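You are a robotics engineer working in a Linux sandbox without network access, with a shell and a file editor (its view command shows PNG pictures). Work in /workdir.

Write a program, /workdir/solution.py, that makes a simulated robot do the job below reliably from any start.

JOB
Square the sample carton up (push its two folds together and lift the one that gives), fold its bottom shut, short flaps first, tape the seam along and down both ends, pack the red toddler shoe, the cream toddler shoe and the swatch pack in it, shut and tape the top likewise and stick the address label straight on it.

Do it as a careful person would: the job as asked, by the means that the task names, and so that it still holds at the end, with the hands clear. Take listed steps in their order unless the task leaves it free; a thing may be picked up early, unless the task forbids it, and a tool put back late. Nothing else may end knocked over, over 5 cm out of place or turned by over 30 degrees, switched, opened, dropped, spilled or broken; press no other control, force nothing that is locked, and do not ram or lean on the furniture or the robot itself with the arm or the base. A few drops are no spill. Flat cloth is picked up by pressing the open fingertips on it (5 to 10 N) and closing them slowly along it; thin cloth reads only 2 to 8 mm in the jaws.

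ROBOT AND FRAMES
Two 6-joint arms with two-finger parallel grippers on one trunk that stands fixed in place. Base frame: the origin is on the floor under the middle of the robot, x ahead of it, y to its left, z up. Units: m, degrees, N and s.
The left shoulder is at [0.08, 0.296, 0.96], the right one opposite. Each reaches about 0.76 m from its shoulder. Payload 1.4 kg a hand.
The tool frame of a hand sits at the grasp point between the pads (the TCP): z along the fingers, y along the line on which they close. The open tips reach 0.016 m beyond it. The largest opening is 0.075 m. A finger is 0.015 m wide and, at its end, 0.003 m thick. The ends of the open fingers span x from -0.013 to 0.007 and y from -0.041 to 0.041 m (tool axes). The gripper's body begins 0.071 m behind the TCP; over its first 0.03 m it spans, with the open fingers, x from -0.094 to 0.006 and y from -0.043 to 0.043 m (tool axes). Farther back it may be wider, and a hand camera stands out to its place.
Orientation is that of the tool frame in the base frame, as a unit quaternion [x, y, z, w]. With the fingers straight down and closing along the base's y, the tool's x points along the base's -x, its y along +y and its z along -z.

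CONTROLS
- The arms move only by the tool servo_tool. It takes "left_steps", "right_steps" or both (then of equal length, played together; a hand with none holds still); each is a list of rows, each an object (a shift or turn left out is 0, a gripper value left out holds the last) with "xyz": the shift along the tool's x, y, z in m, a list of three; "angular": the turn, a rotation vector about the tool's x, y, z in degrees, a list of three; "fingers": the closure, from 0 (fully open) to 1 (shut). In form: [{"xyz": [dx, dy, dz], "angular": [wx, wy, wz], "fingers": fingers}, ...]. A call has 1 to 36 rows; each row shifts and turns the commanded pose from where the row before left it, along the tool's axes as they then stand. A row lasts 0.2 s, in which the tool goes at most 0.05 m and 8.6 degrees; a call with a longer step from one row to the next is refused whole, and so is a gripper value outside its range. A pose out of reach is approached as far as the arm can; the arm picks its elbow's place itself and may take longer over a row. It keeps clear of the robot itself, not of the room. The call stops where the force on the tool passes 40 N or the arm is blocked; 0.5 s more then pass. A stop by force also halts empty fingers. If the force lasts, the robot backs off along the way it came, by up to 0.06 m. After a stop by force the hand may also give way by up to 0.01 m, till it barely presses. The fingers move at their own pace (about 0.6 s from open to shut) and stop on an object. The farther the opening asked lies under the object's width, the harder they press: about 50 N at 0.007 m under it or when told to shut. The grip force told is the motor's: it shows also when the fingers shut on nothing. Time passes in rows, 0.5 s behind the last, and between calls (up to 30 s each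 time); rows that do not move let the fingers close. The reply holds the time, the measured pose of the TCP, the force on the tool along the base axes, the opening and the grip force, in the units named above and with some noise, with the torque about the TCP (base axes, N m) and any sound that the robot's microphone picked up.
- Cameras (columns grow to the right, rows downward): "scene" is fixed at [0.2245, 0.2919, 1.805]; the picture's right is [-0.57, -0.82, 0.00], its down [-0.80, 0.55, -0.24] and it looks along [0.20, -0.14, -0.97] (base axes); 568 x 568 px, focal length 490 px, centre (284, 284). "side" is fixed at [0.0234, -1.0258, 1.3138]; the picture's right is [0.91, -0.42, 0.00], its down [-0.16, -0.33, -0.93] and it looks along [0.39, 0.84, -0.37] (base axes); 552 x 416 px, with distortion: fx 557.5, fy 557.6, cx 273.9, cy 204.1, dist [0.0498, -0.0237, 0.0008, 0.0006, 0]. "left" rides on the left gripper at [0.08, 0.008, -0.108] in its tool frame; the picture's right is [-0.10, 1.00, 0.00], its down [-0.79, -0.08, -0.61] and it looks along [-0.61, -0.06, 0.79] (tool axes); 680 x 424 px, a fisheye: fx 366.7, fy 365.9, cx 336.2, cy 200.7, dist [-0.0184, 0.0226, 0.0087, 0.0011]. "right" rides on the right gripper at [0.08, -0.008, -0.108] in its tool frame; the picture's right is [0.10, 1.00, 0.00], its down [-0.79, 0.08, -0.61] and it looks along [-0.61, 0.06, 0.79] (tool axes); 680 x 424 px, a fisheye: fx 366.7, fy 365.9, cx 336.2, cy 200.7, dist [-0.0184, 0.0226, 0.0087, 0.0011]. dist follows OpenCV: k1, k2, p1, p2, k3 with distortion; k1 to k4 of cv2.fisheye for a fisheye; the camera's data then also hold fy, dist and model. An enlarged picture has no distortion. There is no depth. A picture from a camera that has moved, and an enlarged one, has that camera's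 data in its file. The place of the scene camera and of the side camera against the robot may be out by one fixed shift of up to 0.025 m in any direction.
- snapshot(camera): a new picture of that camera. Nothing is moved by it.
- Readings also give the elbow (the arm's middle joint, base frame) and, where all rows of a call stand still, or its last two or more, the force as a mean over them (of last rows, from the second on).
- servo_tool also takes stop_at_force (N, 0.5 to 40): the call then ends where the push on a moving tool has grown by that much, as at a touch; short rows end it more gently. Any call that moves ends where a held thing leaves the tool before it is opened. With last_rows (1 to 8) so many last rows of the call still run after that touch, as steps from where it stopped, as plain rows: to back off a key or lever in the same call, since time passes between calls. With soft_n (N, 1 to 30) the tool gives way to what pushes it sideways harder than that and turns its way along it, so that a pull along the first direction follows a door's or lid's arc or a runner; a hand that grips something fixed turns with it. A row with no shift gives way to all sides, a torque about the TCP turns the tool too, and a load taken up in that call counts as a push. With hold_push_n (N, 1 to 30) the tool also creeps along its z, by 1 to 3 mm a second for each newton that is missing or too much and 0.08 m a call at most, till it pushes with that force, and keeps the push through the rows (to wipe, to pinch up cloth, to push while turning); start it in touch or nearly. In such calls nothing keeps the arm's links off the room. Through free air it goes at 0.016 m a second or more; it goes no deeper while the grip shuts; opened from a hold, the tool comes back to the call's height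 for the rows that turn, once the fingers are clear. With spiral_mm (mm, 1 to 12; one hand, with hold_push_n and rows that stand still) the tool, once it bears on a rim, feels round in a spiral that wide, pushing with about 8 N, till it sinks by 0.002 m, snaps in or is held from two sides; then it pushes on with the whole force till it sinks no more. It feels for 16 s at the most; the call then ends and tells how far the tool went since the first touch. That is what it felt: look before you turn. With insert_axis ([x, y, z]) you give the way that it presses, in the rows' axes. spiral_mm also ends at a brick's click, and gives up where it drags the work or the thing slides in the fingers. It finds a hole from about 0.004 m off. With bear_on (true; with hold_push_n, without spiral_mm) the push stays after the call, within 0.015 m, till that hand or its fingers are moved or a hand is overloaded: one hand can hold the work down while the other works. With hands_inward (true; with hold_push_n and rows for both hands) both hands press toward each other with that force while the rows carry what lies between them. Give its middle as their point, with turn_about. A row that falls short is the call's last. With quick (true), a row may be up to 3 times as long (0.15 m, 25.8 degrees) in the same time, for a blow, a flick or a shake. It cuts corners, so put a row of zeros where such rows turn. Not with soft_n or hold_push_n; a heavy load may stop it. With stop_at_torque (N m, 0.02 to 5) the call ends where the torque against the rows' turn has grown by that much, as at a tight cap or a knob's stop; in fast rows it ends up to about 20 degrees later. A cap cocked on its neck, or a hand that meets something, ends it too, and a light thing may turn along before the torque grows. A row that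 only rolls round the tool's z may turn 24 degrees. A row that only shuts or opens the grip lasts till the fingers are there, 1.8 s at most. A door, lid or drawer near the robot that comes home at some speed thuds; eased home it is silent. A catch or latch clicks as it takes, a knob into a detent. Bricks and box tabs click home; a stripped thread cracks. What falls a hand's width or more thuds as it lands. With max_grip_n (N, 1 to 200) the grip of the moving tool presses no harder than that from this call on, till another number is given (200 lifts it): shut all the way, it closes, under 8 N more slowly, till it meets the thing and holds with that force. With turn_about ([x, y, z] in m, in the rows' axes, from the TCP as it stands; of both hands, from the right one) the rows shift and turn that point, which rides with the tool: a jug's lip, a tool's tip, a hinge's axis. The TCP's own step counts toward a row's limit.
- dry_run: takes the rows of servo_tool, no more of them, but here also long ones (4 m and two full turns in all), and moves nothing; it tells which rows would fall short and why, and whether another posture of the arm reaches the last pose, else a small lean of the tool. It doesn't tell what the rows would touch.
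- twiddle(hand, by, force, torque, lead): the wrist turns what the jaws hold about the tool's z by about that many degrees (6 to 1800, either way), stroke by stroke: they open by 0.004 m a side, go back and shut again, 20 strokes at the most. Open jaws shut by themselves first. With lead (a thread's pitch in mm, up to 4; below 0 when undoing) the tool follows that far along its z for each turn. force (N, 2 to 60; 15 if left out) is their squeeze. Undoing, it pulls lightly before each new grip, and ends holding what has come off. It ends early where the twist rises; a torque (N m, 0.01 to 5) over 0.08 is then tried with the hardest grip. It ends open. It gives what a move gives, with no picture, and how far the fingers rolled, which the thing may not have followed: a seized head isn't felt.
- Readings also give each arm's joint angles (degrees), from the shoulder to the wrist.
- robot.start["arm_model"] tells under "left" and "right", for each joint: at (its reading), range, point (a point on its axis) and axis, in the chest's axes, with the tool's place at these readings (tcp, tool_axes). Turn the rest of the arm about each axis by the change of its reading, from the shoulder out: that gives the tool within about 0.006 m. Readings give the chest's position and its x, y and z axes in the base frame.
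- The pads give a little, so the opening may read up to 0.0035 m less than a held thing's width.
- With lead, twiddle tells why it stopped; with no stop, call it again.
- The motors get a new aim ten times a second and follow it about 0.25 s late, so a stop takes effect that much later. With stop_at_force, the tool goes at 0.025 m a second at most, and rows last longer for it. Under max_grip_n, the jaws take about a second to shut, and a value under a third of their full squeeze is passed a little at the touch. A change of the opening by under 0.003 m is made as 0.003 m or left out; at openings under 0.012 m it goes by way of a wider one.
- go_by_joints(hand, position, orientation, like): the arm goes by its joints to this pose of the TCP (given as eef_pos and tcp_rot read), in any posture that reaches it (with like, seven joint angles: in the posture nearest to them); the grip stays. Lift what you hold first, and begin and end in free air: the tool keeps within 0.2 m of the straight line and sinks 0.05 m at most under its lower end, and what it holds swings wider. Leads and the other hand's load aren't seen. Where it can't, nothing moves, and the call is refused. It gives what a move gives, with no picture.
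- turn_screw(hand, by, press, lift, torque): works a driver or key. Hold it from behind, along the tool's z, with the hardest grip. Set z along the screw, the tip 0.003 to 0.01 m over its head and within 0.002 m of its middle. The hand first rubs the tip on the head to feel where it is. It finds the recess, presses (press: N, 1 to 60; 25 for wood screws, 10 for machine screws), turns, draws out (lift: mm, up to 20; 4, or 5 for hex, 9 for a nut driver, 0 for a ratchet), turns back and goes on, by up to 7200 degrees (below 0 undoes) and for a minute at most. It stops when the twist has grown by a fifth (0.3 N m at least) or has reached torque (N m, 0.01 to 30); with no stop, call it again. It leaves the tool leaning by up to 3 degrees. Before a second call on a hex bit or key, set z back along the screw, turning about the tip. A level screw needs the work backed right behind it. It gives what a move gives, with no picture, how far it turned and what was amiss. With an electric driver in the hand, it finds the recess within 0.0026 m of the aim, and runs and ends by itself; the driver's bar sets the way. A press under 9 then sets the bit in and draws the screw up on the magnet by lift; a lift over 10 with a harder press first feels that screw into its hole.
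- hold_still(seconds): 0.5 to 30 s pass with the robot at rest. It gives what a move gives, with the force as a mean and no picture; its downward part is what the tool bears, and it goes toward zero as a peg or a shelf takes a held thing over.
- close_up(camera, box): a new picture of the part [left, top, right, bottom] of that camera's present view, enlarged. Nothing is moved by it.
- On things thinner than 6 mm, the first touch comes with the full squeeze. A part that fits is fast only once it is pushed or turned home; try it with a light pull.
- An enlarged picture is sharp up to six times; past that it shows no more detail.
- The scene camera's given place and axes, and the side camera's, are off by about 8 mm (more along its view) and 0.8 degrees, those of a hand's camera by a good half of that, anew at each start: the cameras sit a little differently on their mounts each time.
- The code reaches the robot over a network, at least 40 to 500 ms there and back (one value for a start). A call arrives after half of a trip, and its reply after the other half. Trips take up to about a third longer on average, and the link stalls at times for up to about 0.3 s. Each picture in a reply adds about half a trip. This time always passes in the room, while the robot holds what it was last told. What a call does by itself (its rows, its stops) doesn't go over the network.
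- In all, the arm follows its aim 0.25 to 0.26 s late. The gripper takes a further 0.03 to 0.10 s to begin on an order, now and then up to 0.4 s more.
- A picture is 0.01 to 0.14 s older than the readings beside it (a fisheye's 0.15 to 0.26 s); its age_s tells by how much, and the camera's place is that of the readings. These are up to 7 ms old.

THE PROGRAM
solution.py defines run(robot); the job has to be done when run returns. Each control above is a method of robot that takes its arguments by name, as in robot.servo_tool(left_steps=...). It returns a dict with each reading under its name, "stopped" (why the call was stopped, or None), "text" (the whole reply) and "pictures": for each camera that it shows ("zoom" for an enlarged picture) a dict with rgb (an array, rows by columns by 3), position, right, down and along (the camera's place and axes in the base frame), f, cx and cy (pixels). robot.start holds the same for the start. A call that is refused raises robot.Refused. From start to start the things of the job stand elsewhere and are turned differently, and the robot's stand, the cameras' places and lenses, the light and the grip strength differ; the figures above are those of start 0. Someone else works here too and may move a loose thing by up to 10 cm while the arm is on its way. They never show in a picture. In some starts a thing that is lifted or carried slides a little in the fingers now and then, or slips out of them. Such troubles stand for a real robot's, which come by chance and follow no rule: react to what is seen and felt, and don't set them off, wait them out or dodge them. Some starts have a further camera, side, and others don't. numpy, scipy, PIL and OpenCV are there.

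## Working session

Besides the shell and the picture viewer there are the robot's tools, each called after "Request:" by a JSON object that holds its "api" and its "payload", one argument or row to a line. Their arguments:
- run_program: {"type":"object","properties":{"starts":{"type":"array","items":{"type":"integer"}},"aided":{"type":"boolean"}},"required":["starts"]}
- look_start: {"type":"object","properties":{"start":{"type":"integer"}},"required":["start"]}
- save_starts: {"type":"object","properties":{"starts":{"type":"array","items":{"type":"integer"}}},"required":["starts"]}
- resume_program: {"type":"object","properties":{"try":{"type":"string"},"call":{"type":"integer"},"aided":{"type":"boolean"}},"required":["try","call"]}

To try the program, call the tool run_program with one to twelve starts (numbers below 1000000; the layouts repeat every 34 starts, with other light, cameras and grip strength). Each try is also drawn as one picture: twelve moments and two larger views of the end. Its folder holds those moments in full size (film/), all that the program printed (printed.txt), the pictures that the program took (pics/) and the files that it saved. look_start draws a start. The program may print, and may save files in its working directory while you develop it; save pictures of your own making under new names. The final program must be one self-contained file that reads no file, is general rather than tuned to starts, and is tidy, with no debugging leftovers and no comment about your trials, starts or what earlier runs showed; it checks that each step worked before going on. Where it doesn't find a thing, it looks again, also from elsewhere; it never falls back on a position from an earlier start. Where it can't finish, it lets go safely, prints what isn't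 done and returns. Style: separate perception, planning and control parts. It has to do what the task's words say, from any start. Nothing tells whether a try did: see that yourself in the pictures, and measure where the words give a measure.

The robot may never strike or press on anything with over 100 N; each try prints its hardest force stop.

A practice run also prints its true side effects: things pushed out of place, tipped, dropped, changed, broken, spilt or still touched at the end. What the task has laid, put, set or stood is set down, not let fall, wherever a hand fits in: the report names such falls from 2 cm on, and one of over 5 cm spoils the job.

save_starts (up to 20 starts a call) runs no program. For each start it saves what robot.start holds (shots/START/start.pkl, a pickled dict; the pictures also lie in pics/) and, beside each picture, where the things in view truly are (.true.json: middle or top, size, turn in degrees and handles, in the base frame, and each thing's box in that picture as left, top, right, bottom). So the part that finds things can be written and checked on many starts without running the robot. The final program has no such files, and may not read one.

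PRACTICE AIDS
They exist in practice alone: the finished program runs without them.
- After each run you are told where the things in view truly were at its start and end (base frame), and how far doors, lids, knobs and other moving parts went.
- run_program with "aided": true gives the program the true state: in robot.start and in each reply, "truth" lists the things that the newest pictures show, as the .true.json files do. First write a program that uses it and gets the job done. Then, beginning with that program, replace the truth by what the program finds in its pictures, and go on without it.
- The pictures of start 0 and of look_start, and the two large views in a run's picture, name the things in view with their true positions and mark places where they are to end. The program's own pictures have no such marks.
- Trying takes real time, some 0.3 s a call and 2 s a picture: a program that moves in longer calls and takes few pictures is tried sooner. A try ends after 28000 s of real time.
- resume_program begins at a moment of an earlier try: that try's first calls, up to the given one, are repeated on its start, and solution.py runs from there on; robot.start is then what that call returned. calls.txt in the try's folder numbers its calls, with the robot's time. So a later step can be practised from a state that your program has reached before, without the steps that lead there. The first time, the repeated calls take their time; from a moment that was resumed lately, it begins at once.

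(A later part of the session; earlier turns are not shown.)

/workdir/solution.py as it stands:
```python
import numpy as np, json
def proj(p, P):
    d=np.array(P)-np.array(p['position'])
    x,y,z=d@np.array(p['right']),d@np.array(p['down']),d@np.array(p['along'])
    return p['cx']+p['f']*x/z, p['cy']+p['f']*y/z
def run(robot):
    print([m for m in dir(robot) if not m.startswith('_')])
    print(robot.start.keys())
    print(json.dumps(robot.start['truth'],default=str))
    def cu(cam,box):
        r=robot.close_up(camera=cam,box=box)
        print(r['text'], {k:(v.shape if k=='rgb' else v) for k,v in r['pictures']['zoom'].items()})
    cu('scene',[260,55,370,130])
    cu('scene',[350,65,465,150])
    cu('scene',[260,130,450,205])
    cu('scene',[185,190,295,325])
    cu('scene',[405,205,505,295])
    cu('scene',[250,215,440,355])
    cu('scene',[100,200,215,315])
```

```bash
cd /workdir && ls -R runs/003_start4 | head -50; head -c 1500 runs/003_start4/printed.txt; cat runs/003_start4/calls.txt; cat > mont.py <<'EOF'
import sys
from PIL import Image, ImageDraw
def mont(files,out,cols=3,scale=1.0,label=True):
    ims=[Image.open(f).convert('RGB') for f in files]
    W=max(i.size[0] for i in ims);H=max(i.size[1] for i in ims)
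    rows=(len(ims)+cols-1)//cols
    o=Image.new('RGB',(W*cols,H*rows))
    d=ImageDraw.Draw(o)
    for k,i in enumerate(ims):
        o.paste(i,((k%cols)*W,(k//cols)*H))
        if label: d.text(((k%cols)*W+4,(k//cols)*H+4),files[k].split('/')[-1],fill=(255,255,0))
    if scale!=1: o=o.resize((int(o.size[0]*scale),int(o.size[1]*scale)),Image.LANCZOS)
    o.save(out)
if __name__=='__main__':
    mont(sys.argv[4:],sys.argv[1],int(sys.argv[2]),float(sys.argv[3]))
EOF
python3 mont.py pics/a.png 3 1 runs/003_start4/pics/00[1-7]*zoom.png
```

```text
runs/003_start4:
calls.txt
film
film.png
pics
printed.txt
solution.py

runs/003_start4/film:
00_0s.png
01_0s.png
02_0s.png
03_0s.png
04_0s.png
05_0s.png
06_3s.png
07_3s.png
08_3s.png
09_3s.png
10_3s.png
11_3s.png

runs/003_start4/pics:
000_left.json
000_left.png
000_right.json
000_right.png
000_scene.json
000_scene.png
000_side.json
000_side.png
001_zoom.json
001_zoom.png
002_zoom.json
002_zoom.png
003_zoom.json
003_zoom.png
004_zoom.json
004_zoom.png
005_zoom.json
005_zoom.png
006_zoom.json
006_zoom.png
007_zoom.json
007_zoom.png
['Refused', 'start']
dict_keys(['stopped', 'text', 'time', 'left_eef_pos', 'left_tcp_rot', 'left_contact_force', 'left_wrist_torque', 'left_grip_width', 'left_gripper_force', 'left_joint angles', 'left_elbow', 'right_eef_pos', 'right_tcp_rot', 'right_contact_force', 'right_wrist_torque', 'right_grip_width', 'right_gripper_force', 'right_joint angles', 'right_elbow', 'chest position', 'chest axes', 'truth', 'pictures', 'arm_model'])
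[{"name": "toddler shoe", "centre": [0.532, 0.359, 0.762], "size": [0.141, 0.05, 0.044], "yaw": -160.0, "tilt": 0, "foot_top_z": [0.74, 0.784]}, {"name": "sample carton inside", "top": [0.463, 0.017, 0.828], "size": [0.228, 0.158], "yaw": -83.0}, {"name": "toddler shoe", "centre": [0.543, 0.508, 0.763], "size": [0.141, 0.05, 0.045], "yaw": 174.0, "tilt": 0, "foot_top_z": [0.74, 0.785]}, {"name": "swatch pack", "centre": [0.674, 0.367, 0.752], "size": [0.075, 0.046, 0.025], "yaw": -167.0, "tilt": 0, "foot_top_z": [0.74, 0.765]}, {"name": "address label", "centre": [0.589, -0.348, 0.815], "size": [0.076, 0.114, 0.0], "yaw": -106.0, "tilt": 0, "foot_top_z": [0.814, 0.816]}, {"name": "sample carton front bottom flap", "centre": [0.414, 0.011, 0.742], "handles": [[0.375, 0.045, 0.742]], "moves": "turns", "axis": [-0.12, 0.99, 0.0], "pivot": [0.457, 0.016, 0.742], "now": 0.0, "shut_open": [90.0, 0.0]}, {"name": "sample carton left bottom flap", "centre": [0.413, 0.046, 0.749], "handles": [[0.382, 0.015, 0.75]], "moves": "turns", "axis": [0.12, -0.99, 0.01 0.2 s close_up
2 0.6 s close_up
3 1.1 s close_up
4 1.5 s close_up
5 1.9 s close_up
6 2.3 s close_up
7 2.7 s close_up
```

View /workdir/pics/a.png

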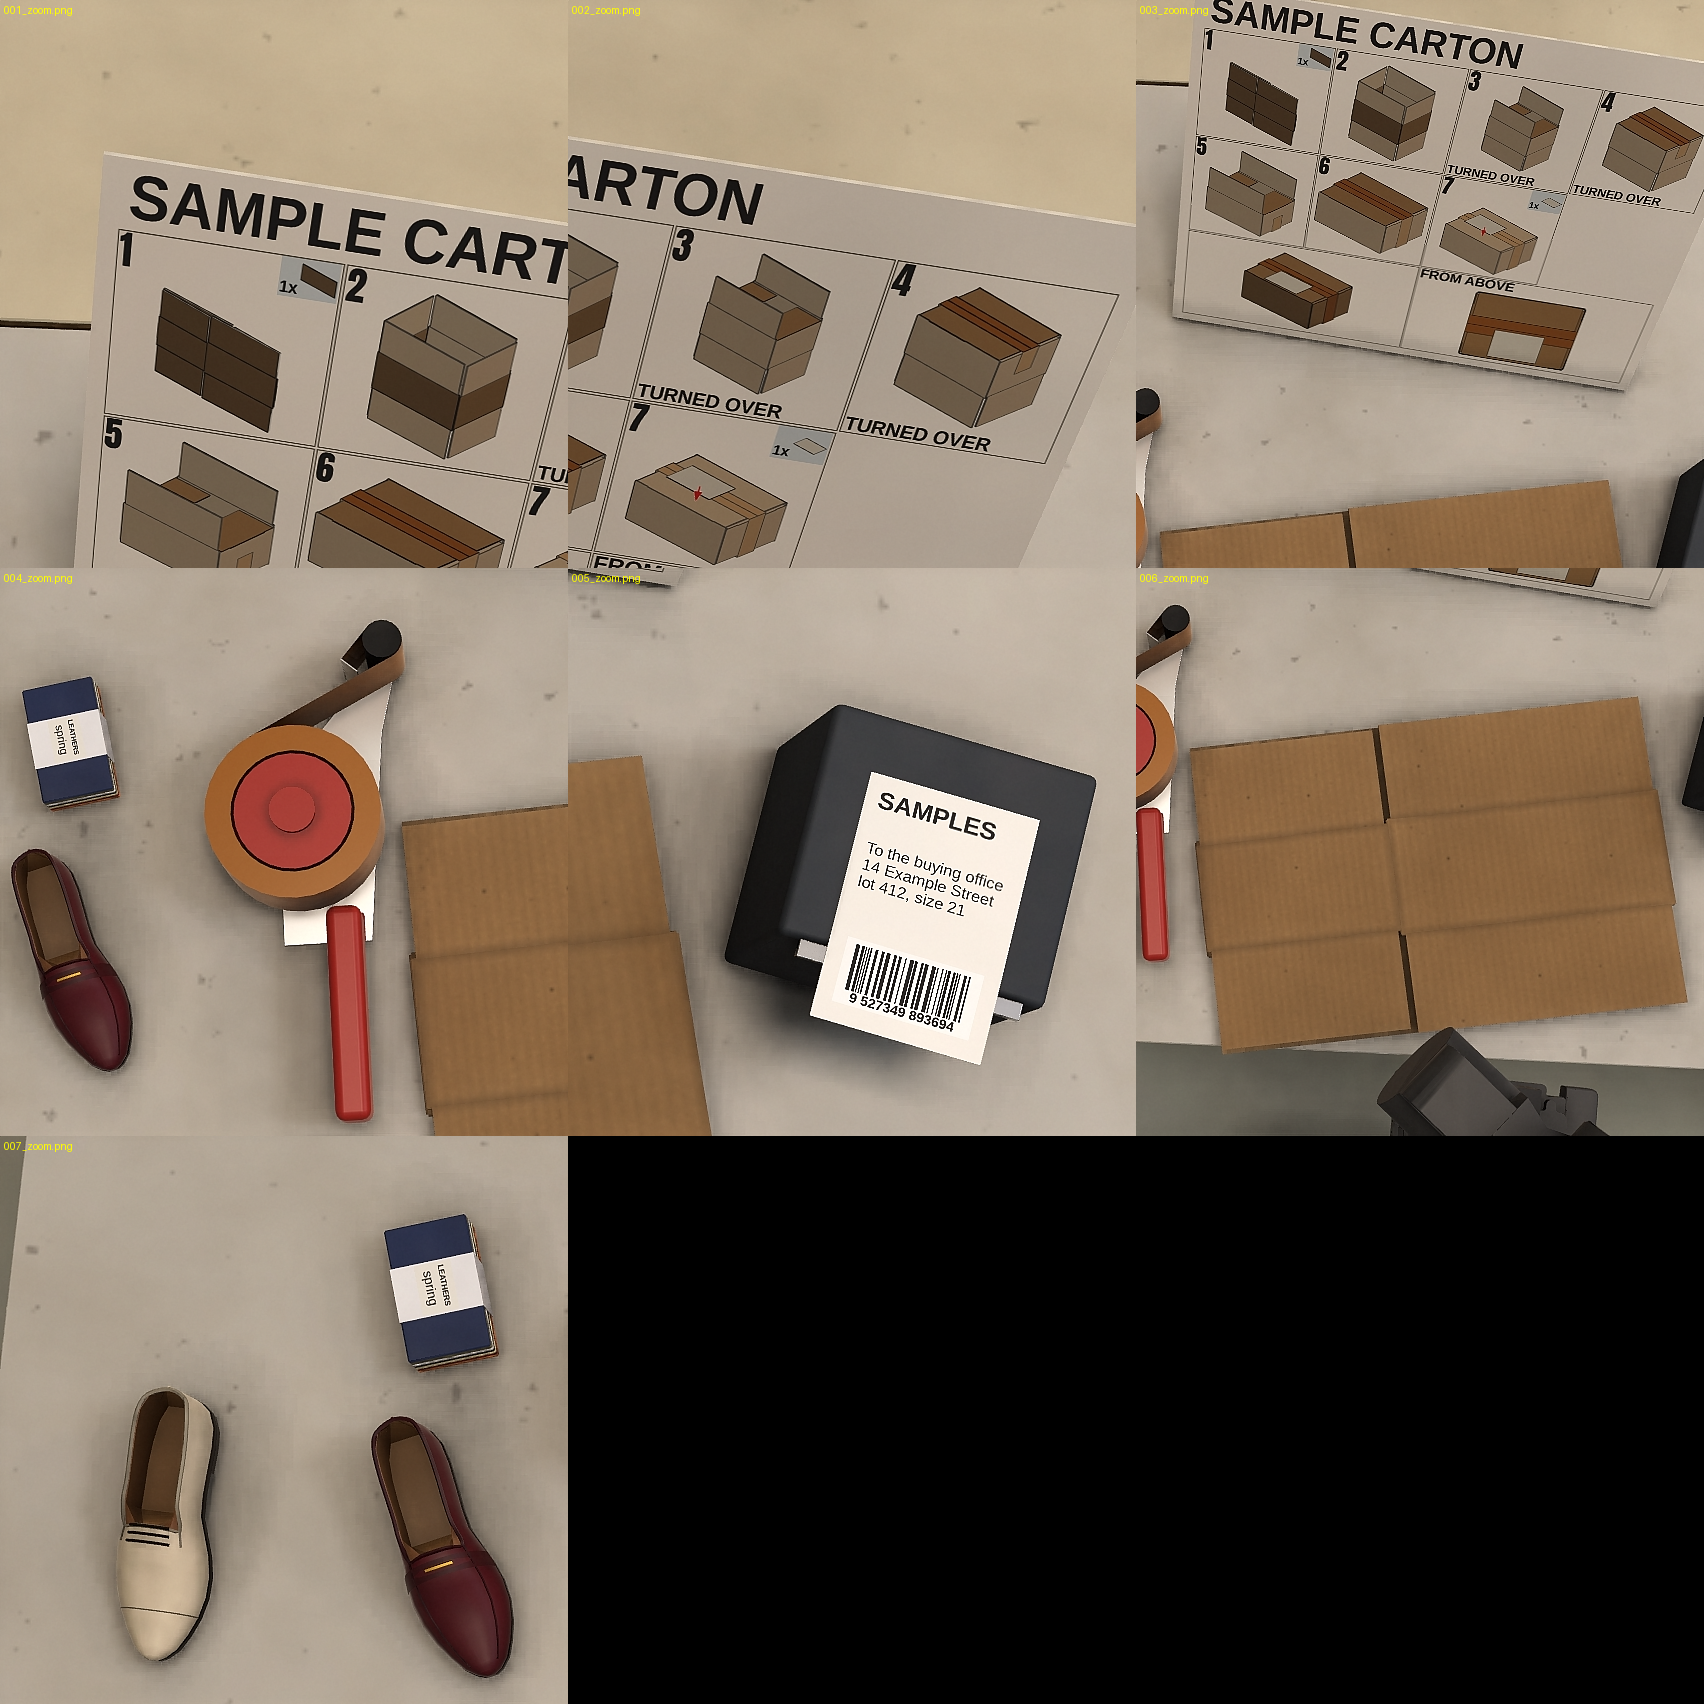

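```bash
mkdir -p /workdir/dev && cd /workdir
cat > b.sh <<'EOF'
#!/bin/bash
cat /workdir/dev/lib.py "$@" > /workdir/solution.py && python3 -m py_compile /workdir/solution.py
EOF
chmod +x b.sh
cat > dev/lib.py <<'EOF'
import numpy as np, json, math
from scipy.spatial.transform import Rotation as Rot
np.set_printoptions(precision=4, suppress=True, linewidth=160)
def proj(p, P):
    d=np.array(P)-np.array(p['position'])
    x,y,z=d@np.array(p['right']),d@np.array(p['down']),d@np.array(p['along'])
    return p['cx']+p['f']*x/z, p['cy']+p['f']*y/z
EOF
cat > dev/e1.py <<'EOF'
def run(robot):
    s=robot.start
    def show(r):
        print(round(r['time'],2), r['stopped'], r['right_eef_pos'], r['right_tcp_rot'], r['right_contact_force'], list(r.get('pictures',{})), 'truth' in r and len(r['truth']))
    show(s)
    r=robot.servo_tool(right_steps=[{'xyz':[-0.02,0,0]}]*5); show(r); print(r['text']); print(r.keys())
    for i in range(4):
        r=robot.servo_tool(right_steps=[{'xyz':[0,0,0]}]); show(r)
    for i in range(6):
        r=robot.servo_tool(right_steps=[{'xyz':[0,0.002,0]}]); show(r)
    for i in range(6):
        r=robot.servo_tool(right_steps=[{'xyz':[0,0,0.005]}]); show(r)
    for i in range(6):
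        r=robot.servo_tool(right_steps=[{'xyz':[0,0,-0.005]}]); show(r)
    r=robot.dry_run(right_steps=[{'xyz':[0,0,-0.1]},{'xyz':[0,0,-0.2]}]); print(r)
    r=robot.hold_still(seconds=0.5); show(r)
    r=robot.snapshot(camera='side'); show(r); print(r.keys())
    r=robot.close_up(camera='side',box=[0,100,276,308]); show(r) if 'time' in r else print(r.keys())
EOF
./b.sh dev/e1.py
```

```text
(no output)
```

Request:
{"api": "run_program", "payload": {
  "starts": [4],
  "aided": true
}}

```text
start 4: the program crashed; ended at 25 s after 26 calls; force stops 0; side effects: none; picture: runs/004_start4/film.png
truly, at the start (base frame, m): toddler shoe middle [0.532, 0.359, 0.762], turned -160.0 degrees; sample carton inside top [0.463, 0.017, 0.828], turned -83.0 degrees; toddler shoe middle [0.543, 0.508, 0.763], turned 174.0 degrees; swatch pack middle [0.674, 0.367, 0.752], turned -167.0 degrees; address label middle [0.589, -0.348, 0.815], turned -106.0 degrees; sample carton front bottom flap middle [0.414, 0.011, 0.742], turned to 0.0 degrees (shut 90.0, open 0.0); sample carton left bottom flap middle [0.413, 0.046, 0.749], turned to 0.0 degrees (shut 90.0, open 0.0); sample carton back bottom flap middle [0.435, -0.158, 0.752], turned to 0.0 degrees (shut 90.0, open 0.0); sample carton right bottom flap middle [0.443, -0.192, 0.745], turned to -0.0 degrees (shut 90.0, open 0.0); sample carton left wall middle [0.503, 0.057, 0.749], turned to 2.0 degrees (shut 90.0, open 0.0); sample carton back wall middle [0.528, -0.146, 0.752], turned to 178.0 degrees (shut 90.0, open 0.0); sample carton right wall middle [0.533, -0.181, 0.745], turned to 2.0 degrees (shut 90.0, open 0.0); sample carton left top flap middle [0.592, 0.068, 0.749], turned to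 0.0 degrees (shut 90.0, open 0.0); sample carton front top flap middle [0.6, 0.034, 0.742], turned to 0.0 degrees (shut 90.0, open 0.0); sample carton back top flap middle [0.621, -0.135, 0.752], turned to 0.0 degrees (shut 90.0, open 0.0)
truly, at the end (base frame, m): toddler shoe middle [0.532, 0.359, 0.762], turned -160.0 degrees; sample carton inside top [0.463, 0.017, 0.828], turned -83.0 degrees; toddler shoe middle [0.543, 0.508, 0.763], turned 174.0 degrees; swatch pack middle [0.674, 0.367, 0.752], turned -167.0 degrees; address label middle [0.589, -0.348, 0.815], turned -106.0 degrees; sample carton front bottom flap middle [0.414, 0.011, 0.742], turned to 0.0 degrees (shut 90.0, open 0.0); sample carton left bottom flap middle [0.413, 0.046, 0.749], turned to 0.0 degrees (shut 90.0, open 0.0); sample carton back bottom flap middle [0.435, -0.158, 0.752], turned to 0.0 degrees (shut 90.0, open 0.0); sample carton left wall middle [0.503, 0.057, 0.749], turned to 2.0 degrees (shut 90.0, open 0.0); sample carton right bottom flap middle [0.443, -0.192, 0.745], turned to -0.0 degrees (shut 90.0, open 0.0); sample carton back wall middle [0.528, -0.146, 0.752], turned to 178.0 degrees (shut 90.0, open 0.0); sample carton right wall middle [0.533, -0.181, 0.745], turned to 2.0 degrees (shut 90.0, open 0.0); sample carton left top flap middle [0.592, 0.068, 0.749], turned to 0.0 degrees (shut 90.0, open 0.0); sample carton front top flap middle [0.6, 0.034, 0.742], turned to 0.0 degrees (shut 90.0, open 0.0); sample carton back top flap middle [0.621, -0.135, 0.752], turned to 0.0 degrees (shut 90.0, open 0.0); red tape gun middle [0.587, 0.207, 0.769], turned 4.0 degrees
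truly, parts that move: sample carton front bottom flap turns from 90 (shut) to 0 (open) degrees: 0 at the start, 0 to 0 on the way, 0 at the end; sample carton left bottom flap turns from 90 (shut) to 0 (open) degrees: 0 at the start, 0 to 0 on the way, 0 at the end; sample carton back bottom flap turns from 90 (shut) to 0 (open) degrees: 0 at the start, 0 to 0 on the way, 0 at the end; sample carton right bottom flap turns from 90 (shut) to 0 (open) degrees: -0 at the start, -0 to -0 on the way, -0 at the end; sample carton left wall turns from 90 (shut) to 0 (open) degrees: 2 at the start, 2 to 2 on the way, 2 at the end; sample carton back wall turns from 90 (shut) to 0 (open) degrees: 178 at the start, 178 to 178 on the way, 178 at the end; sample carton right wall turns from 90 (shut) to 0 (open) degrees: 2 at the start, 2 to 2 on the way, 2 at the end; sample carton left top flap turns from 90 (shut) to 0 (open) degrees: 0 at the start, 0 to 0 on the way, 0 at the end
9, 0.0], 'pivot': [0.478, -0.153, 0.752], 'now': 0.0, 'shut_open': [90.0, 0.0]}, {'name': 'sample carton left wall', 'centre': [0.503, 0.057, 0.749], 'moves': 'turns', 'axis': [-0.99, -0.12, 0.0], 'pivot': [0.513, -0.027, 0.75], 'now': 2.0, 'shut_open': [90.0, 0.0]}, {'name': 'sample carton right bottom flap', 'centre': [0.443, -0.192, 0.745], 'handles': [[0.405, -0.169, 0.744]], 'moves': 'turns', 'axis': [-0.12, 0.99, -0.03], 'pivot': [0.486, -0.187, 0.745], 'now': -0.0, 'shut_open': [90.0, 0.0]}, {'name': 'sample carton back wall', 'centre': [0.528, -0.146, 0.752], 'moves': 'turns', 'axis': [-0.99, -0.12, 0.0], 'pivot': [0.543, -0.265, 0.75], 'now': 178.0, 'shut_open': [90.0, 0.0]}, {'name': 'sample carton right wall', 'centre': [0.533, -0.181, 0.745], 'moves': 'turns', 'axis': [-0.99, -0.12, 0.0],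 'pivot': [0.522, -0.097, 0.743], 'now': 2.0, 'shut_open': [90.0, 0.0]}, {'name': 'sample carton left top flap', 'centre': [0.592, 0.068, 0.749], 'handles': [[0.626, 0.073, 0.749]], 'moves': 'turns', 'axis': [-0.12, 0.99, -0.03], 'pivot': [0.549, 0.063, 0.749], 'now': 0.0, 'shut_open': [90.0, 0.0]}, {'name': 'sample carton front top flap', 'centre': [0.6, 0.034, 0.742], 'handles': [[0.635, 0.038, 0.742]], 'moves': 'turns', 'axis': [0.12, -0.99, 0.0], 'pivot': [0.557, 0.029, 0.742], 'now': 0.0, 'shut_open': [90.0, 0.0]}, {'name': 'sample carton back top flap', 'centre': [0.621, -0.135, 0.752], 'handles': [[0.656, -0.13, 0.752]], 'moves': 'turns', 'axis': [-0.12, 0.99, 0.0], 'pivot': [0.578, -0.14, 0.752], 'now': 0.0, 'shut_open': [90.0, 0.0]}, {'name': 'red tape gun', 'centre': [0.587, 0.207, 0.769], 'size': [0.307, 0.125, 0.058], 'yaw': 4.0, 'tilt': 0, 'foot_top_z': [0.74, 0.798], 'handles': [[0.495, 0.183, 0.769]]}], 'pictures': {}}
24.9 None [0.3351, -0.0456, 0.9944] [-0.007, 1.0, -0.003, 0.008] [-2.4, -2.3, -1.5] [] 16
Traceback (most recent call last):
  File "solution.py", line 24, in run
    r=robot.snapshot(camera='side'); show(r); print(r.keys())
                                     ~~~~^^^
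  File "solution.py", line 11, in show
    print(round(r['time'],2), r['stopped'], r['right_eef_pos'], r['right_tcp_rot'], r['right_contact_force'], list(r.get('pictures',{})), 'truth' in r and len(r['truth']))
                ~^^^^^^^^
KeyError: 'time'
```

```bash
cd /workdir && d=$(ls -d runs/* | tail -1); cut -c1-900 $d/printed.txt; ls $d/pics
```

```text
0.0 None [0.2669, -0.0557, 0.9981] [-0.006, 1.0, -0.007, 0.002] [-0.8, 0.7, 0.2] ['scene', 'right', 'left', 'side'] 15
1.5 None [0.3326, -0.0537, 0.9992] [-0.001, 1.0, -0.003, 0.01] [-3.2, -2.4, -2.3] [] 16
time: 1.5
left_eef_pos: [0.2236, 0.5054, 0.9783]
left_tcp_rot: [-0.006, 1.0, 0.002, -0.002]
left_contact_force: [-0.8, -0.2, -0.7]
left_wrist_torque: [0.0, 0.02, -0.03]
left_grip_width: 0.075
left_gripper_force: 0.1
left_joint angles: [-44.6, 4.4, 0.0, 100.5, 75.1, 90.3, -43.9]
left_elbow: [0.0892, 0.3279, 1.2231]
right_eef_pos: [0.3326, -0.0537, 0.9992]
right_tcp_rot: [-0.001, 1.0, -0.003, 0.01]
right_contact_force: [-3.2, -2.4, -2.3]
right_wrist_torque: [0.05, -0.04, -0.04]
right_grip_width: 0.075
right_gripper_force: 0.1
right_joint angles: [38.2, 29.8, 0.0, 62.3, 87.3, 90.9, 38.1]
right_elbow: [0.1788, -0.206, 1.189]
right hand out of reach, approached as far as the arm can: row 4 (row 4: joint 4 at its end (1 is at the shoulder); short by 0.011 m and 0.0 degrees)
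right joints allow a turn about the tool's z of: [80.0, -10.0]
chest position: [-0.0001, -0.0002, 0.96]
chest axes: [[1.0, 0.0, 0.0], [0.0, 1.0, 0.0], [0.0, 0.0, 1.0]]
dict_keys(['stopped', 'text', 'time', 'left_eef_pos', 'left_tcp_rot', 'left_contact_force', 'left_wrist_torque', 'left_grip_width', 'left_gripper_force', 'left_joint angles', 'left_elbow', 'right_eef_pos', 'right_tcp_rot', 'right_contact_force', 'right_wrist_torque', 'right_grip_width', 'right_gripper_force', 'right_joint angles', 'right_elbow', 'right hand out of reach, approached as far as the arm can', "right joints allow a turn about the tool's z of", 'chest position', 'chest axes', 'truth', 'pictures'])
2.5 None [0.3319, -0.0546, 0.9994] [-0.003, 1.0, -0.004, 0.008] [-3.4, -2.2, -1.7] [] 16
3.4 None [0.3319, -0.0546, 0.9994] [-0.003, 1.0, -0.004, 0.008] [-3.1, -2.3, -2.5] [] 16
4.4 None [0.3319, -0.0546, 0.9994] [-0.003, 1.0, -0.004, 0.008] [-3.5, -2.4, -1.9] [] 16
5.4 None [0.3319, -0.0546, 0.9994] [-0.003, 1.0, -0.004, 0.008] [-4.9, -1.8, -2.2] [] 16
6.4 None [0.3326, -0.0536, 0.9989] [-0.004, 1.0, -0.003, 0.008] [-3.7, -2.4, -2.5] [] 16
7.4 None [0.3328, -0.0525, 0.9991] [-0.004, 1.0, -0.003, 0.008] [-3.6, -2.4, -1.4] [] 16
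8.4 None [0.334, -0.051, 0.9988] [-0.004, 1.0, -0.003, 0.009] [-4.0, -3.6, -2.0] [] 16
9.4 None [0.334, -0.0507, 0.9989] [-0.004, 1.0, -0.003, 0.009] [-3.4, -2.7, -1.6] [] 16
10.4 None [0.3336, -0.0499, 0.999] [-0.005, 1.0, -0.002, 0.01] [-2.3, -2.6, -1.2] [] 16
11.4 None [0.3321, -0.048, 0.9988] [-0.007, 1.0, -0.002, 0.01] [-1.7, -2.7, -0.6] [] 16
12.4 None [0.3335, -0.0469, 0.9957] [-0.007, 1.0, -0.004, 0.006] [-3.4, -2.7, -2.2] [] 16
13.4 None [0.3349, -0.0454, 0.9952] [-0.007, 1.0, -0.002, 0.01] [-0.4, -0.5, 0.8] [] 16
14.5 None [0.3353, -0.0451, 0.9901] [-0.007, 1.0, -0.002, 0.01] [0.4, 0.1, 0.6] [] 16
15.5 None [0.336, -0.0443, 0.9854] [-0.007, 1.0, -0.002, 0.01] [0.2, -0.8, 0.6] [] 16
16.4 None [0.3352, -0.0449, 0.9773] [-0.007, 1.0, -0.003, 0.007] [0.4, 0.2, 1.2] [] 16
17.4 None [0.3353, -0.0449, 0.9702] [-0.007, 1.0, -0.004, 0.006] [1.2, 1.3, 1.1] [] 16
18.4 None [0.3358, -0.0446, 0.9704] [-0.007, 1.0, -0.004, 0.006] [-2.5, -1.8, -1.7] [] 16
19.4 None [0.3356, -0.0446, 0.9748] [-0.007, 1.0, -0.003, 0.007] [-2.8, -2.4, -1.3] [] 16
20.4 None [0.3359, -0.0448, 0.9806] [-0.007, 1.0, -0.002, 0.008] [-2.3, -2.2, -1.8] [] 16
21.4 None [0.3362, -0.0449, 0.9878] [-0.007, 1.0, -0.002, 0.01] [-3.1, -2.8, -1.2] [] 16
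22.4 None [0.3368, -0.0443, 0.9946] [-0.007, 1.0, 0.0, 0.011] [-3.1, -2.4, -2.4] [] 16
23.4 None [0.3354, -0.0458, 0.9944] [-0.006, 1.0, -0.003, 0.008] [-2.7, -2.4, -1.0] [] 16
{'stopped': None, 'text': 'right hand would fall short: row 1, 2 (row 1: joint 4 at its end (1 is at the shoulder); short by 0.103 m and 0.0 degrees; no clear posture reaches the last pose from here)', 'right hand would fall short': 'row 1, 2 (row 1: joint 4 at its end (1 is at the shoulder); short by 0.103 m and 0.0 degrees; no clear posture reaches the last pose from here)', 'truth': [{'name': 'toddler shoe', 'centre': [0.532, 0.359, 0.762], 'size': [0.141, 0.05, 0.044], 'yaw': -160.0, 'tilt': 0, 'foot_top_z': [0.74, 0.784]}, {'name': 'sample carton inside', 'top': [0.463, 0.017, 0.828], 'size': [0.228, 0.158], 'yaw': -83.0}, {'name': 'toddler shoe', 'centre': [0.543, 0.508, 0.763], 'size': [0.141, 0.05, 0.045], 'yaw': 174.0, 'tilt': 0, 'foot_top_z': [0.74, 0.785]}, {'name': 'swatch pack', 'centre': [0.674, 0.367, 0.752], 'size': [0.075, 0.046, 0.025], 'yaw': -167.0, 'tilt': 0, 'foot_t
24.9 None [0.3351, -0.0456, 0.9944] [-0.007, 1.0, -0.003, 0.008] [-2.4, -2.3, -1.5] [] 16
Traceback (most recent call last):
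  File "solution.py", line 24, in run
    r=robot.snapshot(camera='side'); show(r); print(r.keys())
                                     ~~~~^^^
  File "solution.py", line 11, in show
    print(round(r['time'],2), r['stopped'], r['right_eef_pos'], r['right_tcp_rot'], r['right_contact_force'], list(r.get('pictures',{})), 'truth' in r and len(r['truth']))
                ~^^^^^^^^
KeyError: 'time'
000_left.json
000_left.png
000_right.json
000_right.png
000_scene.json
000_scene.png
000_side.json
000_side.png
030_side.json
030_side.png
```

```bash
cd /workdir && cat > dev/lib.py <<'EOF'
import numpy as np, json, math
from scipy.spatial.transform import Rotation as Rot
np.set_printoptions(precision=4, suppress=True, linewidth=160)
TABLE=0.74
UP=np.array([0,0,1.])
def unit(v):
    v=np.array(v,float); return v/np.linalg.norm(v)
def rot(axis,deg): return Rot.from_rotvec(unit(axis)*np.radians(deg)).as_matrix()
def rz(deg): return rot(UP,deg)
DOWN=np.diag([-1.,1,-1])
def frame(z,y=None,x=None):
    z=unit(z)
    if y is not None:
        y=np.array(y,float); y=unit(y-z*(y@z)); x=np.cross(y,z)
    else:
        x=np.array(x,float); x=unit(x-z*(x@z)); y=np.cross(z,x)
    return np.column_stack([x,y,z])
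def proj(p, P):
    d=np.array(P)-np.array(p['position'])
    x,y,z=d@np.array(p['right']),d@np.array(p['down']),d@np.array(p['along'])
    return p['cx']+p['f']*x/z, p['cy']+p.get('fy',p['f'])*y/z
# ---- kinematics
SIDE={'left':1,'right':-1}
LIM=np.array([[-148,173],[-88,118],[2,175],[-88,88],[2,178],[-118,118.]])
L1,L2,A2,L3=0.264,0.25224,13.76,0.0739
TIP=np.array([0.0441,0,0.1664])
def fk_points(h,q):
    s=SIDE[h]; B=np.array([0.06,0.3*s,0.96]); H=rz(-s*q[0])
    e=lambda a: H@np.array([math.sin(math.radians(a)),0,math.cos(math.radians(a))])
    j2=B+H@np.array([0.02,0,0]); j3=j2+L1*e(q[1]); j4=j3+L2*e(q[1]+q[2]-A2)
    pitch=q[1]+q[2]+q[3]; w=j4+L3*e(pitch)
    R=H@rot([0,1,0],pitch)@rot([1,0,0],-s*(q[4]-90))@rz(-s*q[5])
    return j2,j3,j4,w,w+R@TIP,R
def fk(h,q):
    return fk_points(h,q)[4:]
def ik(h,p,R):
    s=SIDE[h]; w=np.array(p)-R@TIP-np.array([0.06,0.3*s,0.96])
    head=math.degrees(math.atan2(w[1],w[0])); M=rz(-head)@R
    z=M[:,2]; side=math.degrees(math.asin(np.clip(-z[1],-1,1)))
    pitch=math.degrees(math.atan2(z[0],z[2]))
    if pitch<-45: pitch+=360
    N=(rot([0,1,0],pitch)@rot([1,0,0],side)).T@M
    roll=math.degrees(math.atan2(N[1,0],N[0,0]))
    r=math.hypot(w[0],w[1])-0.02-L3*math.sin(math.radians(pitch)); v=w[2]-L3*math.cos(math.radians(pitch))
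    d=math.hypot(r,v); c=(d*d-L1*L1-L2*L2)/(2*L1*L2)
    if abs(c)>1: return None
    b=math.acos(c); q2=math.degrees(math.atan2(r,v)-math.atan2(L2*math.sin(b),L1+L2*math.cos(b)))
    q3=math.degrees(b)+A2
    return np.array([-s*head,q2,q3,pitch-q2-q3,90-s*side,-s*roll])
def margin(h,p,R):
    q=ik(h,p,R)
    if q is None: return -99
    m=np.minimum(q-LIM[:,0],LIM[:,1]-q); m[2]=min(m[2],q[2]-A2-10)
    return m.min()
# ---- motion
HANDS=('left','right')
class Bot:
    def __init__(s,robot):
        s.robot=robot; s.r=robot.start; s.cmd={}; s.cams=dict(robot.start.get('pictures',{})); s.T={}
        for h in HANDS: s.sync(h)
        s.note(s.r); s.n=0
    def note(s,r):
        if 'time' in r: s.r=r
        for t in r.get('truth',[]):
            n=t['name']
            if n=='toddler shoe': n='red shoe' if t['size'][2]<0.0445 else 'cream shoe'
            s.T[n.replace('sample carton ','')]=t
    def pose(s,h): return np.array(s.r[h+'_eef_pos']),Rot.from_quat(s.r[h+'_tcp_rot']).as_matrix()
    def q(s,h): return np.delete(np.array(s.r[h+'_joint angles']),2)
    def F(s,h): return np.array(s.r[h+'_contact_force'])
    def sync(s,h): s.cmd[h]=s.pose(h)
    def move(s,left=None,right=None,v=0.03,w=7,**kw):
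        """each hand: list of waypoints (p,R[,fingers]) or a single one"""
        ways={h:([x] if isinstance(x,tuple) else list(x)) for h,x in (('left',left),('right',right)) if x is not None}
        n=max(len(x) for x in ways.values())
        for h in ways: ways[h]+= [ways[h][-1]]*(n-len(ways[h]))
        cur={h:s.cmd[h] for h in ways}; rows={h:[] for h in ways}; poses={h:[] for h in ways}
        for i in range(n):
            k=1; seg={}
            for h in ways:
                wp=ways[h][i]; p=cur[h][0] if wp[0] is None else np.array(wp[0],float); R=cur[h][1] if wp[1] is None else wp[1]
                rv=Rot.from_matrix(cur[h][1].T@R).as_rotvec()
                seg[h]=(p,rv,wp[2] if len(wp)>2 else None)
                k=max(k,math.ceil(np.linalg.norm(p-cur[h][0])/v-1e-6),math.ceil(np.degrees(np.linalg.norm(rv))/w-1e-6))
            for h in ways:
                p,rv,g=seg[h]; p0,R0=cur[h]; dp=(p-p0)/k
                for j in range(k):
                    Rj=R0@Rot.from_rotvec(rv*j/k).as_matrix()
                    row={'xyz':[float(x) for x in Rj.T@dp],'angular':[float(x) for x in np.degrees(rv/k)]}
                    if g is not None: row['fingers']=float(g)
                    rows[h].append(row); poses[h].append((p0+dp*(j+1),R0@Rot.from_rotvec(rv*(j+1)/k).as_matrix()))
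                cur[h]=poses[h][-1]
        N=len(next(iter(rows.values())))
        for a in range(0,N,36):
            r=s.robot.servo_tool(**{h+'_steps':rows[h][a:a+36] for h in ways},**kw); s.note(r); s.n+=1
            extra=[l for l in r['text'].split('\n') if not l.startswith(('left_','right_','time','chest')) and 'joints allow' not in l]
            if extra or r['stopped']: print('   !',s.n,r['stopped'],extra)
            for h in ways:
                s.cmd[h]=poses[h][min(a+35,N-1)]
                if r['stopped'] or any(l.startswith(h+' hand out of reach') for l in extra) or 'hold_push_n' in kw or 'soft_n' in kw: s.sync(h)
            if r['stopped']: return r
        return r
    def by(s,h,d,g=None,**kw):
        return s.move(**{h:(s.cmd[h][0]+np.array(d),None,g)},**kw)
    def grip(s,h,g,**kw):
        r=s.robot.servo_tool(**{h+'_steps':[{'fingers':g}]},**kw); s.note(r); s.n+=1; return r
    def settle(s,h,p,R,n=2,tol=0.002):
        for i in range(n):
            pm,Rm=s.pose(h)
            if np.linalg.norm(pm-p)<tol: break
            pc,Rc=s.cmd[h]; s.move(**{h:(pc+p-pm,R@Rm.T@Rc)})
    def wait(s,t):
        s.note(s.robot.hold_still(seconds=t)); s.n+=1
    def show(s,tag='',hands=HANDS):
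        o=f'{tag} n={s.n} t={s.r["time"]:.0f}'
        for h in hands:
            p,R=s.pose(h); pc,Rc=s.cmd[h]
            o+=f' |{h[0]} p={p} e={np.round((p-pc)*1000,0)} a={np.degrees(Rot.from_matrix(R@Rc.T).magnitude()):.1f} F={s.F(h)} w={s.r[h+"_grip_width"]}'
        print(o)
    def ang(s):
        ks=['right wall']+[a+' '+b+' flap' for b in('bottom','top') for a in ('left','right','front','back')]
        return ' '.join(f'{"".join(w[0] for w in k.split())}={s.T[k]["now"]:.0f}' for k in ks if k in s.T)
    def snap(s,cam):
        r=s.robot.snapshot(camera=cam); s.note(r); s.n+=1; s.cams[cam]=r['pictures'][cam]; return s.cams[cam]
    def zoom(s,cam,P,rad):
        if cam not in s.cams: s.snap(cam)
        c=s.cams[cam]; u,v=proj(c,P); d=(np.array(P)-np.array(c['position']))@np.array(c['along']); r=c['f']*rad/d
        H,W=c['rgb'].shape[:2]; rx=min(r*W/H,W/2); r=min(r,H/2)
        u=np.clip(u,rx,W-rx); v=np.clip(v,r,H-r)
        r=s.robot.close_up(camera=cam,box=[int(u-rx),int(v-r),int(u+rx),int(v+r)]); s.note(r); s.n+=1
        return r['pictures']['zoom']
    def look(s,P,rad=0.25):
        s.zoom('scene',P,rad); s.zoom('side',P,rad*0.8)
EOF
cat > /tmp/t.py <<'EOF'
exec(open('/workdir/dev/lib.py').read())
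import pickle
for k in range(0,34,3):
    s=pickle.load(open(f'/workdir/shots/{k}/start.pkl','rb'))
    for h in HANDS:
        q=np.delete(s['arm_model'][h]['at'],2); p,R=fk(h,q)
        Rm=np.array(s['arm_model'][h]['tool_axes']).T
        print(k,h,(p-np.array(s['arm_model'][h]['tcp'])-[0,0,.96])*1000,np.degrees(Rot.from_matrix(R@Rm.T).as_rotvec()), np.abs(ik(h,p,R)-q).max())
def poe(m,q):
    q=np.insert(q,2,0);T=np.eye(4)
    for a,pt,ax,qq in zip(m['at'],m['point'],m['axis'],q):
        if not any(ax): continue
        R=rot(ax,qq-a);A=np.eye(4);A[:3,:3]=R;A[:3,3]=np.array(pt)-R@pt;T=T@A
    return T[:3,:3]@m['tcp']+T[:3,3]+[0,0,.96],T[:3,:3]@np.array(m['tool_axes']).T
for h in HANDS:
  for q in ([20,40,60,10,40,70],[-30,60,100,-40,150,-100]):
    p,R=poe(s['arm_model'][h],np.array(q,float));p2,R2=fk(h,q);print(p-p2,np.abs(R-R2).max(),ik(h,p,R))
for k in range(34):
    s=pickle.load(open(f'/workdir/shots/{k}/start.pkl','rb'))
    c=s['pictures']['side'];d=s['pictures']['scene'];print(k,c['position'],c['along'],c['f'],'|',d['along'],d['f'],d.get('model'), s['pictures']['left']['f'],s['pictures']['left']['rgb'].shape)
EOF
python3 /tmp/t.py
```

```text
0 left [-0.1463  0.019   0.0123] [-0.0056  0.0006  0.0064] 5.684341886080802e-14
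0 right [-0.0633 -0.0159  0.0453] [ 0.0066 -0.0108  0.0047] 2.842170943040401e-14
3 left [-0.1435  0.0237  0.009 ] [ 0.0013  0.0009 -0.0011] 2.842170943040401e-14
3 right [-0.0812  0.0253  0.0465] [0.002  0.0014 0.0068] 7.105427357601002e-14
6 left [-0.1105  0.0158 -0.0077] [-0.0012  0.0027  0.0098] 2.842170943040401e-14
6 right [-0.0972 -0.036  -0.0387] [-0.007   0.0013  0.0048] 2.842170943040401e-14
9 left [-0.1706 -0.051   0.0275] [-0.0091  0.0051  0.0083] 2.842170943040401e-14
9 right [-0.1234 -0.0143 -0.0022] [0.0061 0.0022 0.0005] 4.263256414560601e-14
12 left [-0.0581  0.0123 -0.0419] [ 0.0028 -0.0039  0.007 ] 9.947598300641403e-14
12 right [-0.1036 -0.0402  0.0415] [-0.0051 -0.0029  0.0065] 9.769962616701378e-15
15 left [-0.071   0.0148 -0.0199] [-0.0058  0.0031 -0.0034] 2.842170943040401e-14
15 right [-0.1323 -0.0485  0.0311] [0.0002 0.0012 0.0009] 2.4868995751603507e-14
18 left [-0.0496 -0.0377  0.0372] [ 0.0067 -0.0044 -0.001 ] 1.4210854715202004e-14
18 right [-0.0398  0.016  -0.0524] [-0.0024 -0.0001  0.0029] 9.947598300641403e-14
21 left [-0.1004 -0.0392 -0.0295] [ 0.0011 -0.0002 -0.0047] 4.263256414560601e-14
21 right [-0.07    0.0571 -0.0073] [0.0027 0.0025 0.0004] 3.108624468950438e-14
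24 left [-0.1035  0.0507 -0.0008] [ 0.0018 -0.0043 -0.002 ] 4.263256414560601e-14
24 right [-0.1374 -0.0446  0.024 ] [-0.0022 -0.0024  0.0013] 2.842170943040401e-14
27 left [-0.045  -0.0471 -0.0023] [-0.0025 -0.0031  0.0087] 2.842170943040401e-14
27 right [-0.0717  0.0053  0.0037] [ 0.0048 -0.0014 -0.0067] 9.947598300641403e-14
30 left [-0.0516  0.039   0.0518] [-0.0018 -0.0068  0.0006] 2.842170943040401e-14
30 right [-0.1534  0.0353 -0.0503] [0.0033 0.006  0.007 ] 4.263256414560601e-14
33 left [-0.1167 -0.0019  0.0073] [-0.0018  0.0011  0.0054] 5.684341886080802e-14
33 right [-0.1115  0.0428 -0.0404] [-0.0033  0.0009  0.0012] 1.4210854715202004e-14
[0.0001 0.0001 0.    ] 9.417449593623894e-05 [19.9872 40.0306 59.9424 10.0332 39.9818 69.9915]
[ 0.0001 -0.0001 -0.    ] 0.0001499978026344162 [-29.9854  60.0107  99.9731 -39.9781 150.0075 -99.9921]
[ 0.0002 -0.0002  0.0001] 5.512089184656066e-05 [19.9705 40.033  59.9147 10.0646 39.9729 69.9822]
[0.0002 0.     0.    ] 7.576855344693101e-05 [-29.9853  60.0112  99.9509 -39.9493 150.0185 -99.9891]
0 [ 0.0234 -1.0258  1.3138] [ 0.3947  0.8419 -0.3679] 557.5 | [ 0.1971 -0.1373 -0.9707] 489.5 None 366.7 (424, 680, 3)
1 [-0.0878 -1.2779  1.2702] [ 0.3638  0.878  -0.311 ] 557.5 | [-0.3399 -0.0734 -0.9376] 656.2 None 366.7 (424, 680, 3)
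2 [-0.0359  0.79    1.0573] [ 0.5185 -0.8224 -0.2341] 503.6 | [-0.1787  0.0636 -0.9818] 435.4 None 366.7 (424, 680, 3)
3 [-0.1496  1.1004  1.3094] [ 0.4706 -0.8081 -0.3543] 557.5 | [ 0.2011 -0.1387 -0.9697] 723.5 None 366.7 (424, 680, 3)
4 [-0.2442 -1.3931  1.3244] [ 0.4375  0.8576 -0.2705] 557.5 | [ 0.1494  0.0009 -0.9888] 419.8 None 366.7 (424, 680, 3)
5 [-0.0564 -0.7951  1.1297] [ 0.4988  0.8165 -0.2909] 545.3 | [ 0.169  -0.0227 -0.9854] 429.8 None 366.7 (424, 680, 3)
6 [ 0.0902 -0.9177  1.1342] [ 0.2829  0.9072 -0.3115] 557.5 | [ 0.3977 -0.1706 -0.9015] 420.1 None 366.7 (424, 680, 3)
7 [ 0.4681 -0.8288  1.263 ] [ 0.0089  0.8804 -0.4741] 445.6 | [ 0.2107 -0.1875 -0.9594] 487.0 None 366.7 (424, 680, 3)
8 [-0.0213 -1.1252  1.1069] [ 0.3298  0.9251 -0.1881] 557.5 | [ 0.2768 -0.2231 -0.9347] 516.6 None 366.7 (424, 680, 3)
9 [ 0.754  -0.8154  1.2056] [-0.4962  0.7876 -0.3655] 449.3 | [ 0.3348 -0.1379 -0.9322] 517.0 None 366.7 (424, 680, 3)
10 [0.1014 0.8033 1.1314] [ 0.3261 -0.8896 -0.3197] 505.2 | [ 0.135  -0.3088 -0.9415] 451.4 None 366.7 (424, 680, 3)
11 [ 0.1528 -0.8396  1.1235] [ 0.3602  0.8804 -0.3083] 557.5 | [ 0.2513 -0.1571 -0.9551] 470.7 None 366.7 (424, 680, 3)
12 [0.0098 1.2317 1.2735] [ 0.3335 -0.8869 -0.3196] 557.5 | [ 0.2882 -0.1852 -0.9395] 667.6 None 366.7 (424, 680, 3)
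13 [ 0.0324 -1.1309  1.1348] [ 0.2961  0.9316 -0.2109] 557.5 | [ 0.1449 -0.1497 -0.9781] 401.4 None 366.7 (424, 680, 3)
14 [-0.0007  0.8257  1.1161] [ 0.538  -0.7842 -0.3091] 545.2 | [ 0.1913 -0.1774 -0.9654] 550.9 None 366.7 (424, 680, 3)
15 [-0.0185 -0.8371  1.1504] [ 0.3925  0.8609 -0.3239] 551.8 | [ 0.1861  0.0943 -0.978 ] 424.3 None 366.7 (424, 680, 3)
16 [-0.1217 -1.1508  1.2567] [ 0.3772  0.8744 -0.3052] 557.5 | [ 0.0807 -0.1462 -0.986 ] 387.5 None 366.7 (424, 680, 3)
17 [-0.2778 -1.3717  1.5695] [ 0.4179  0.7999 -0.4308] 557.5 | [ 0.2643 -0.0612 -0.9625] 443.2 None 366.7 (424, 680, 3)
18 [-0.0522  0.829   1.128 ] [ 0.5221 -0.807  -0.2759] 508.2 | [ 0.114  -0.3166 -0.9417] 479.7 None 366.7 (424, 680, 3)
19 [0.2583 0.951  1.1145] [ 0.2111 -0.9255 -0.3146] 528.3 | [-0.2208  0.1018 -0.97  ] 430.2 None 366.7 (424, 680, 3)
20 [0.4147 0.9132 1.1723] [ 0.1184 -0.9247 -0.3619] 517.6 | [ 0.0567 -0.0785 -0.9953] 487.5 None 366.7 (424, 680, 3)
21 [-0.0452  0.9575  1.1111] [ 0.5377 -0.79   -0.2946] 557.5 | [ 0.1601 -0.1576 -0.9744] 422.1 None 366.7 (424, 680, 3)
22 [ 0.0411 -0.884   1.2063] [ 0.4101  0.83   -0.378 ] 541.0 | [ 0.2543 -0.0385 -0.9664] 429.0 None 366.7 (424, 680, 3)
23 [-0.0644  0.7367  1.2816] [ 0.4941 -0.7138 -0.4964] 509.0 | [ 0.3011 -0.1636 -0.9394] 686.2 None 366.7 (424, 680, 3)
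24 [-0.3754  1.0441  1.2318] [ 0.6235 -0.7204 -0.3036] 557.5 | [ 0.0456  0.2522 -0.9666] 429.8 None 366.7 (424, 680, 3)
25 [ 0.258  -0.9565  1.0517] [ 0.2292  0.9493 -0.2154] 557.5 | [ 0.1527 -0.2393 -0.9589] 404.0 None 366.7 (424, 680, 3)
26 [ 0.0317 -0.8418  1.1329] [ 0.4187  0.8514 -0.316 ] 511.1 | [ 0.1824 -0.1221 -0.9756] 533.5 None 366.7 (424, 680, 3)
27 [-0.0402  0.9154  1.1126] [ 0.5379 -0.7889 -0.2972] 557.5 | [ 0.2512 -0.1679 -0.9533] 672.6 None 366.7 (424, 680, 3)
28 [0.3358 1.0306 1.1046] [ 0.0441 -0.9469 -0.3186] 526.0 | [ 0.26    0.0836 -0.962 ] 457.3 None 366.7 (424, 680, 3)
29 [ 0.0216 -0.7741  1.1991] [ 0.3907  0.8112 -0.4351] 480.5 | [ 0.1345  0.0472 -0.9898] 403.3 None 366.7 (424, 680, 3)
30 [ 0.8172 -0.79    1.3182] [-0.5184  0.7182 -0.4643] 424.6 | [ 0.2605 -0.0666 -0.9632] 448.4 None 366.7 (424, 680, 3)
31 [-0.3982  1.4771  1.3079] [ 0.5266 -0.8062 -0.2697] 557.5 | [ 0.3446  0.2356 -0.9087] 429.5 None 366.7 (424, 680, 3)
32 [-0.1205 -0.736   1.258 ] [ 0.5278  0.7285 -0.4368] 438.5 | [ 0.129  -0.1819 -0.9748] 407.9 None 366.7 (424, 680, 3)
33 [-0.0631  0.8136  1.0613] [ 0.6277 -0.7415 -0.2371] 557.5 | [-0.1066  0.0205 -0.9941] 513.2 None 366.7 (424, 680, 3)
```

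```bash
cd /workdir && cat > dev/e2.py <<'EOF'
def run(robot):
    b=Bot(robot)
    # gripper pictures
    P=np.array([0.58,-0.15,0.95])
    R=frame([1,0,0],y=[0,1,0])
    print(ik('right',P,R))
    b.move(right=[([0.42,-0.3,0.98],frame([1,0,-1],y=[0,1,0])),(P,R)]); b.show()
    b.zoom('scene',P-[0.08,0,0],0.14); b.zoom('side',P-[0.08,0,0],0.12)
    b.move(right=(P,R@rz(90),1)); b.show()
    b.zoom('scene',P-[0.08,0,0],0.14); b.zoom('side',P-[0.08,0,0],0.12)
    b.move(right=(P,R@rz(-90),0)); b.show()
    b.zoom('scene',P-[0.08,0,0],0.14); b.zoom('side',P-[0.08,0,0],0.12)
    b.snap('right')
    b.move(right=[(P,R),([0.35,-0.3,0.98],frame([1,0,-2],y=[0,1,0]))])
    b.move(left=([0.56,0.17,0.87],DOWN)); b.show()
    c=b.snap('left')
    robot.close_up(camera='left',box=[230,100,450,240])
    b.move(left=([0.38,0.16,0.87],DOWN)); b.show()
    c=b.snap('left')
    b.zoom('side',[0.6,0.15,0.77],0.07)
    b.zoom('side',[0.42,0.12,0.77],0.07)
    b.zoom('side',[0.44,-0.43,0.79],0.07)
    b.zoom('scene',[0.62,0.15,0.77],0.06)
EOF
./b.sh dev/e2.py; cat > last.sh <<'EOF'
#!/bin/bash
ls -d /workdir/runs/* | sort -t/ -k4 -n | tail -${1:-1}
EOF
chmod +x last.sh
```

```text
(no output)
```

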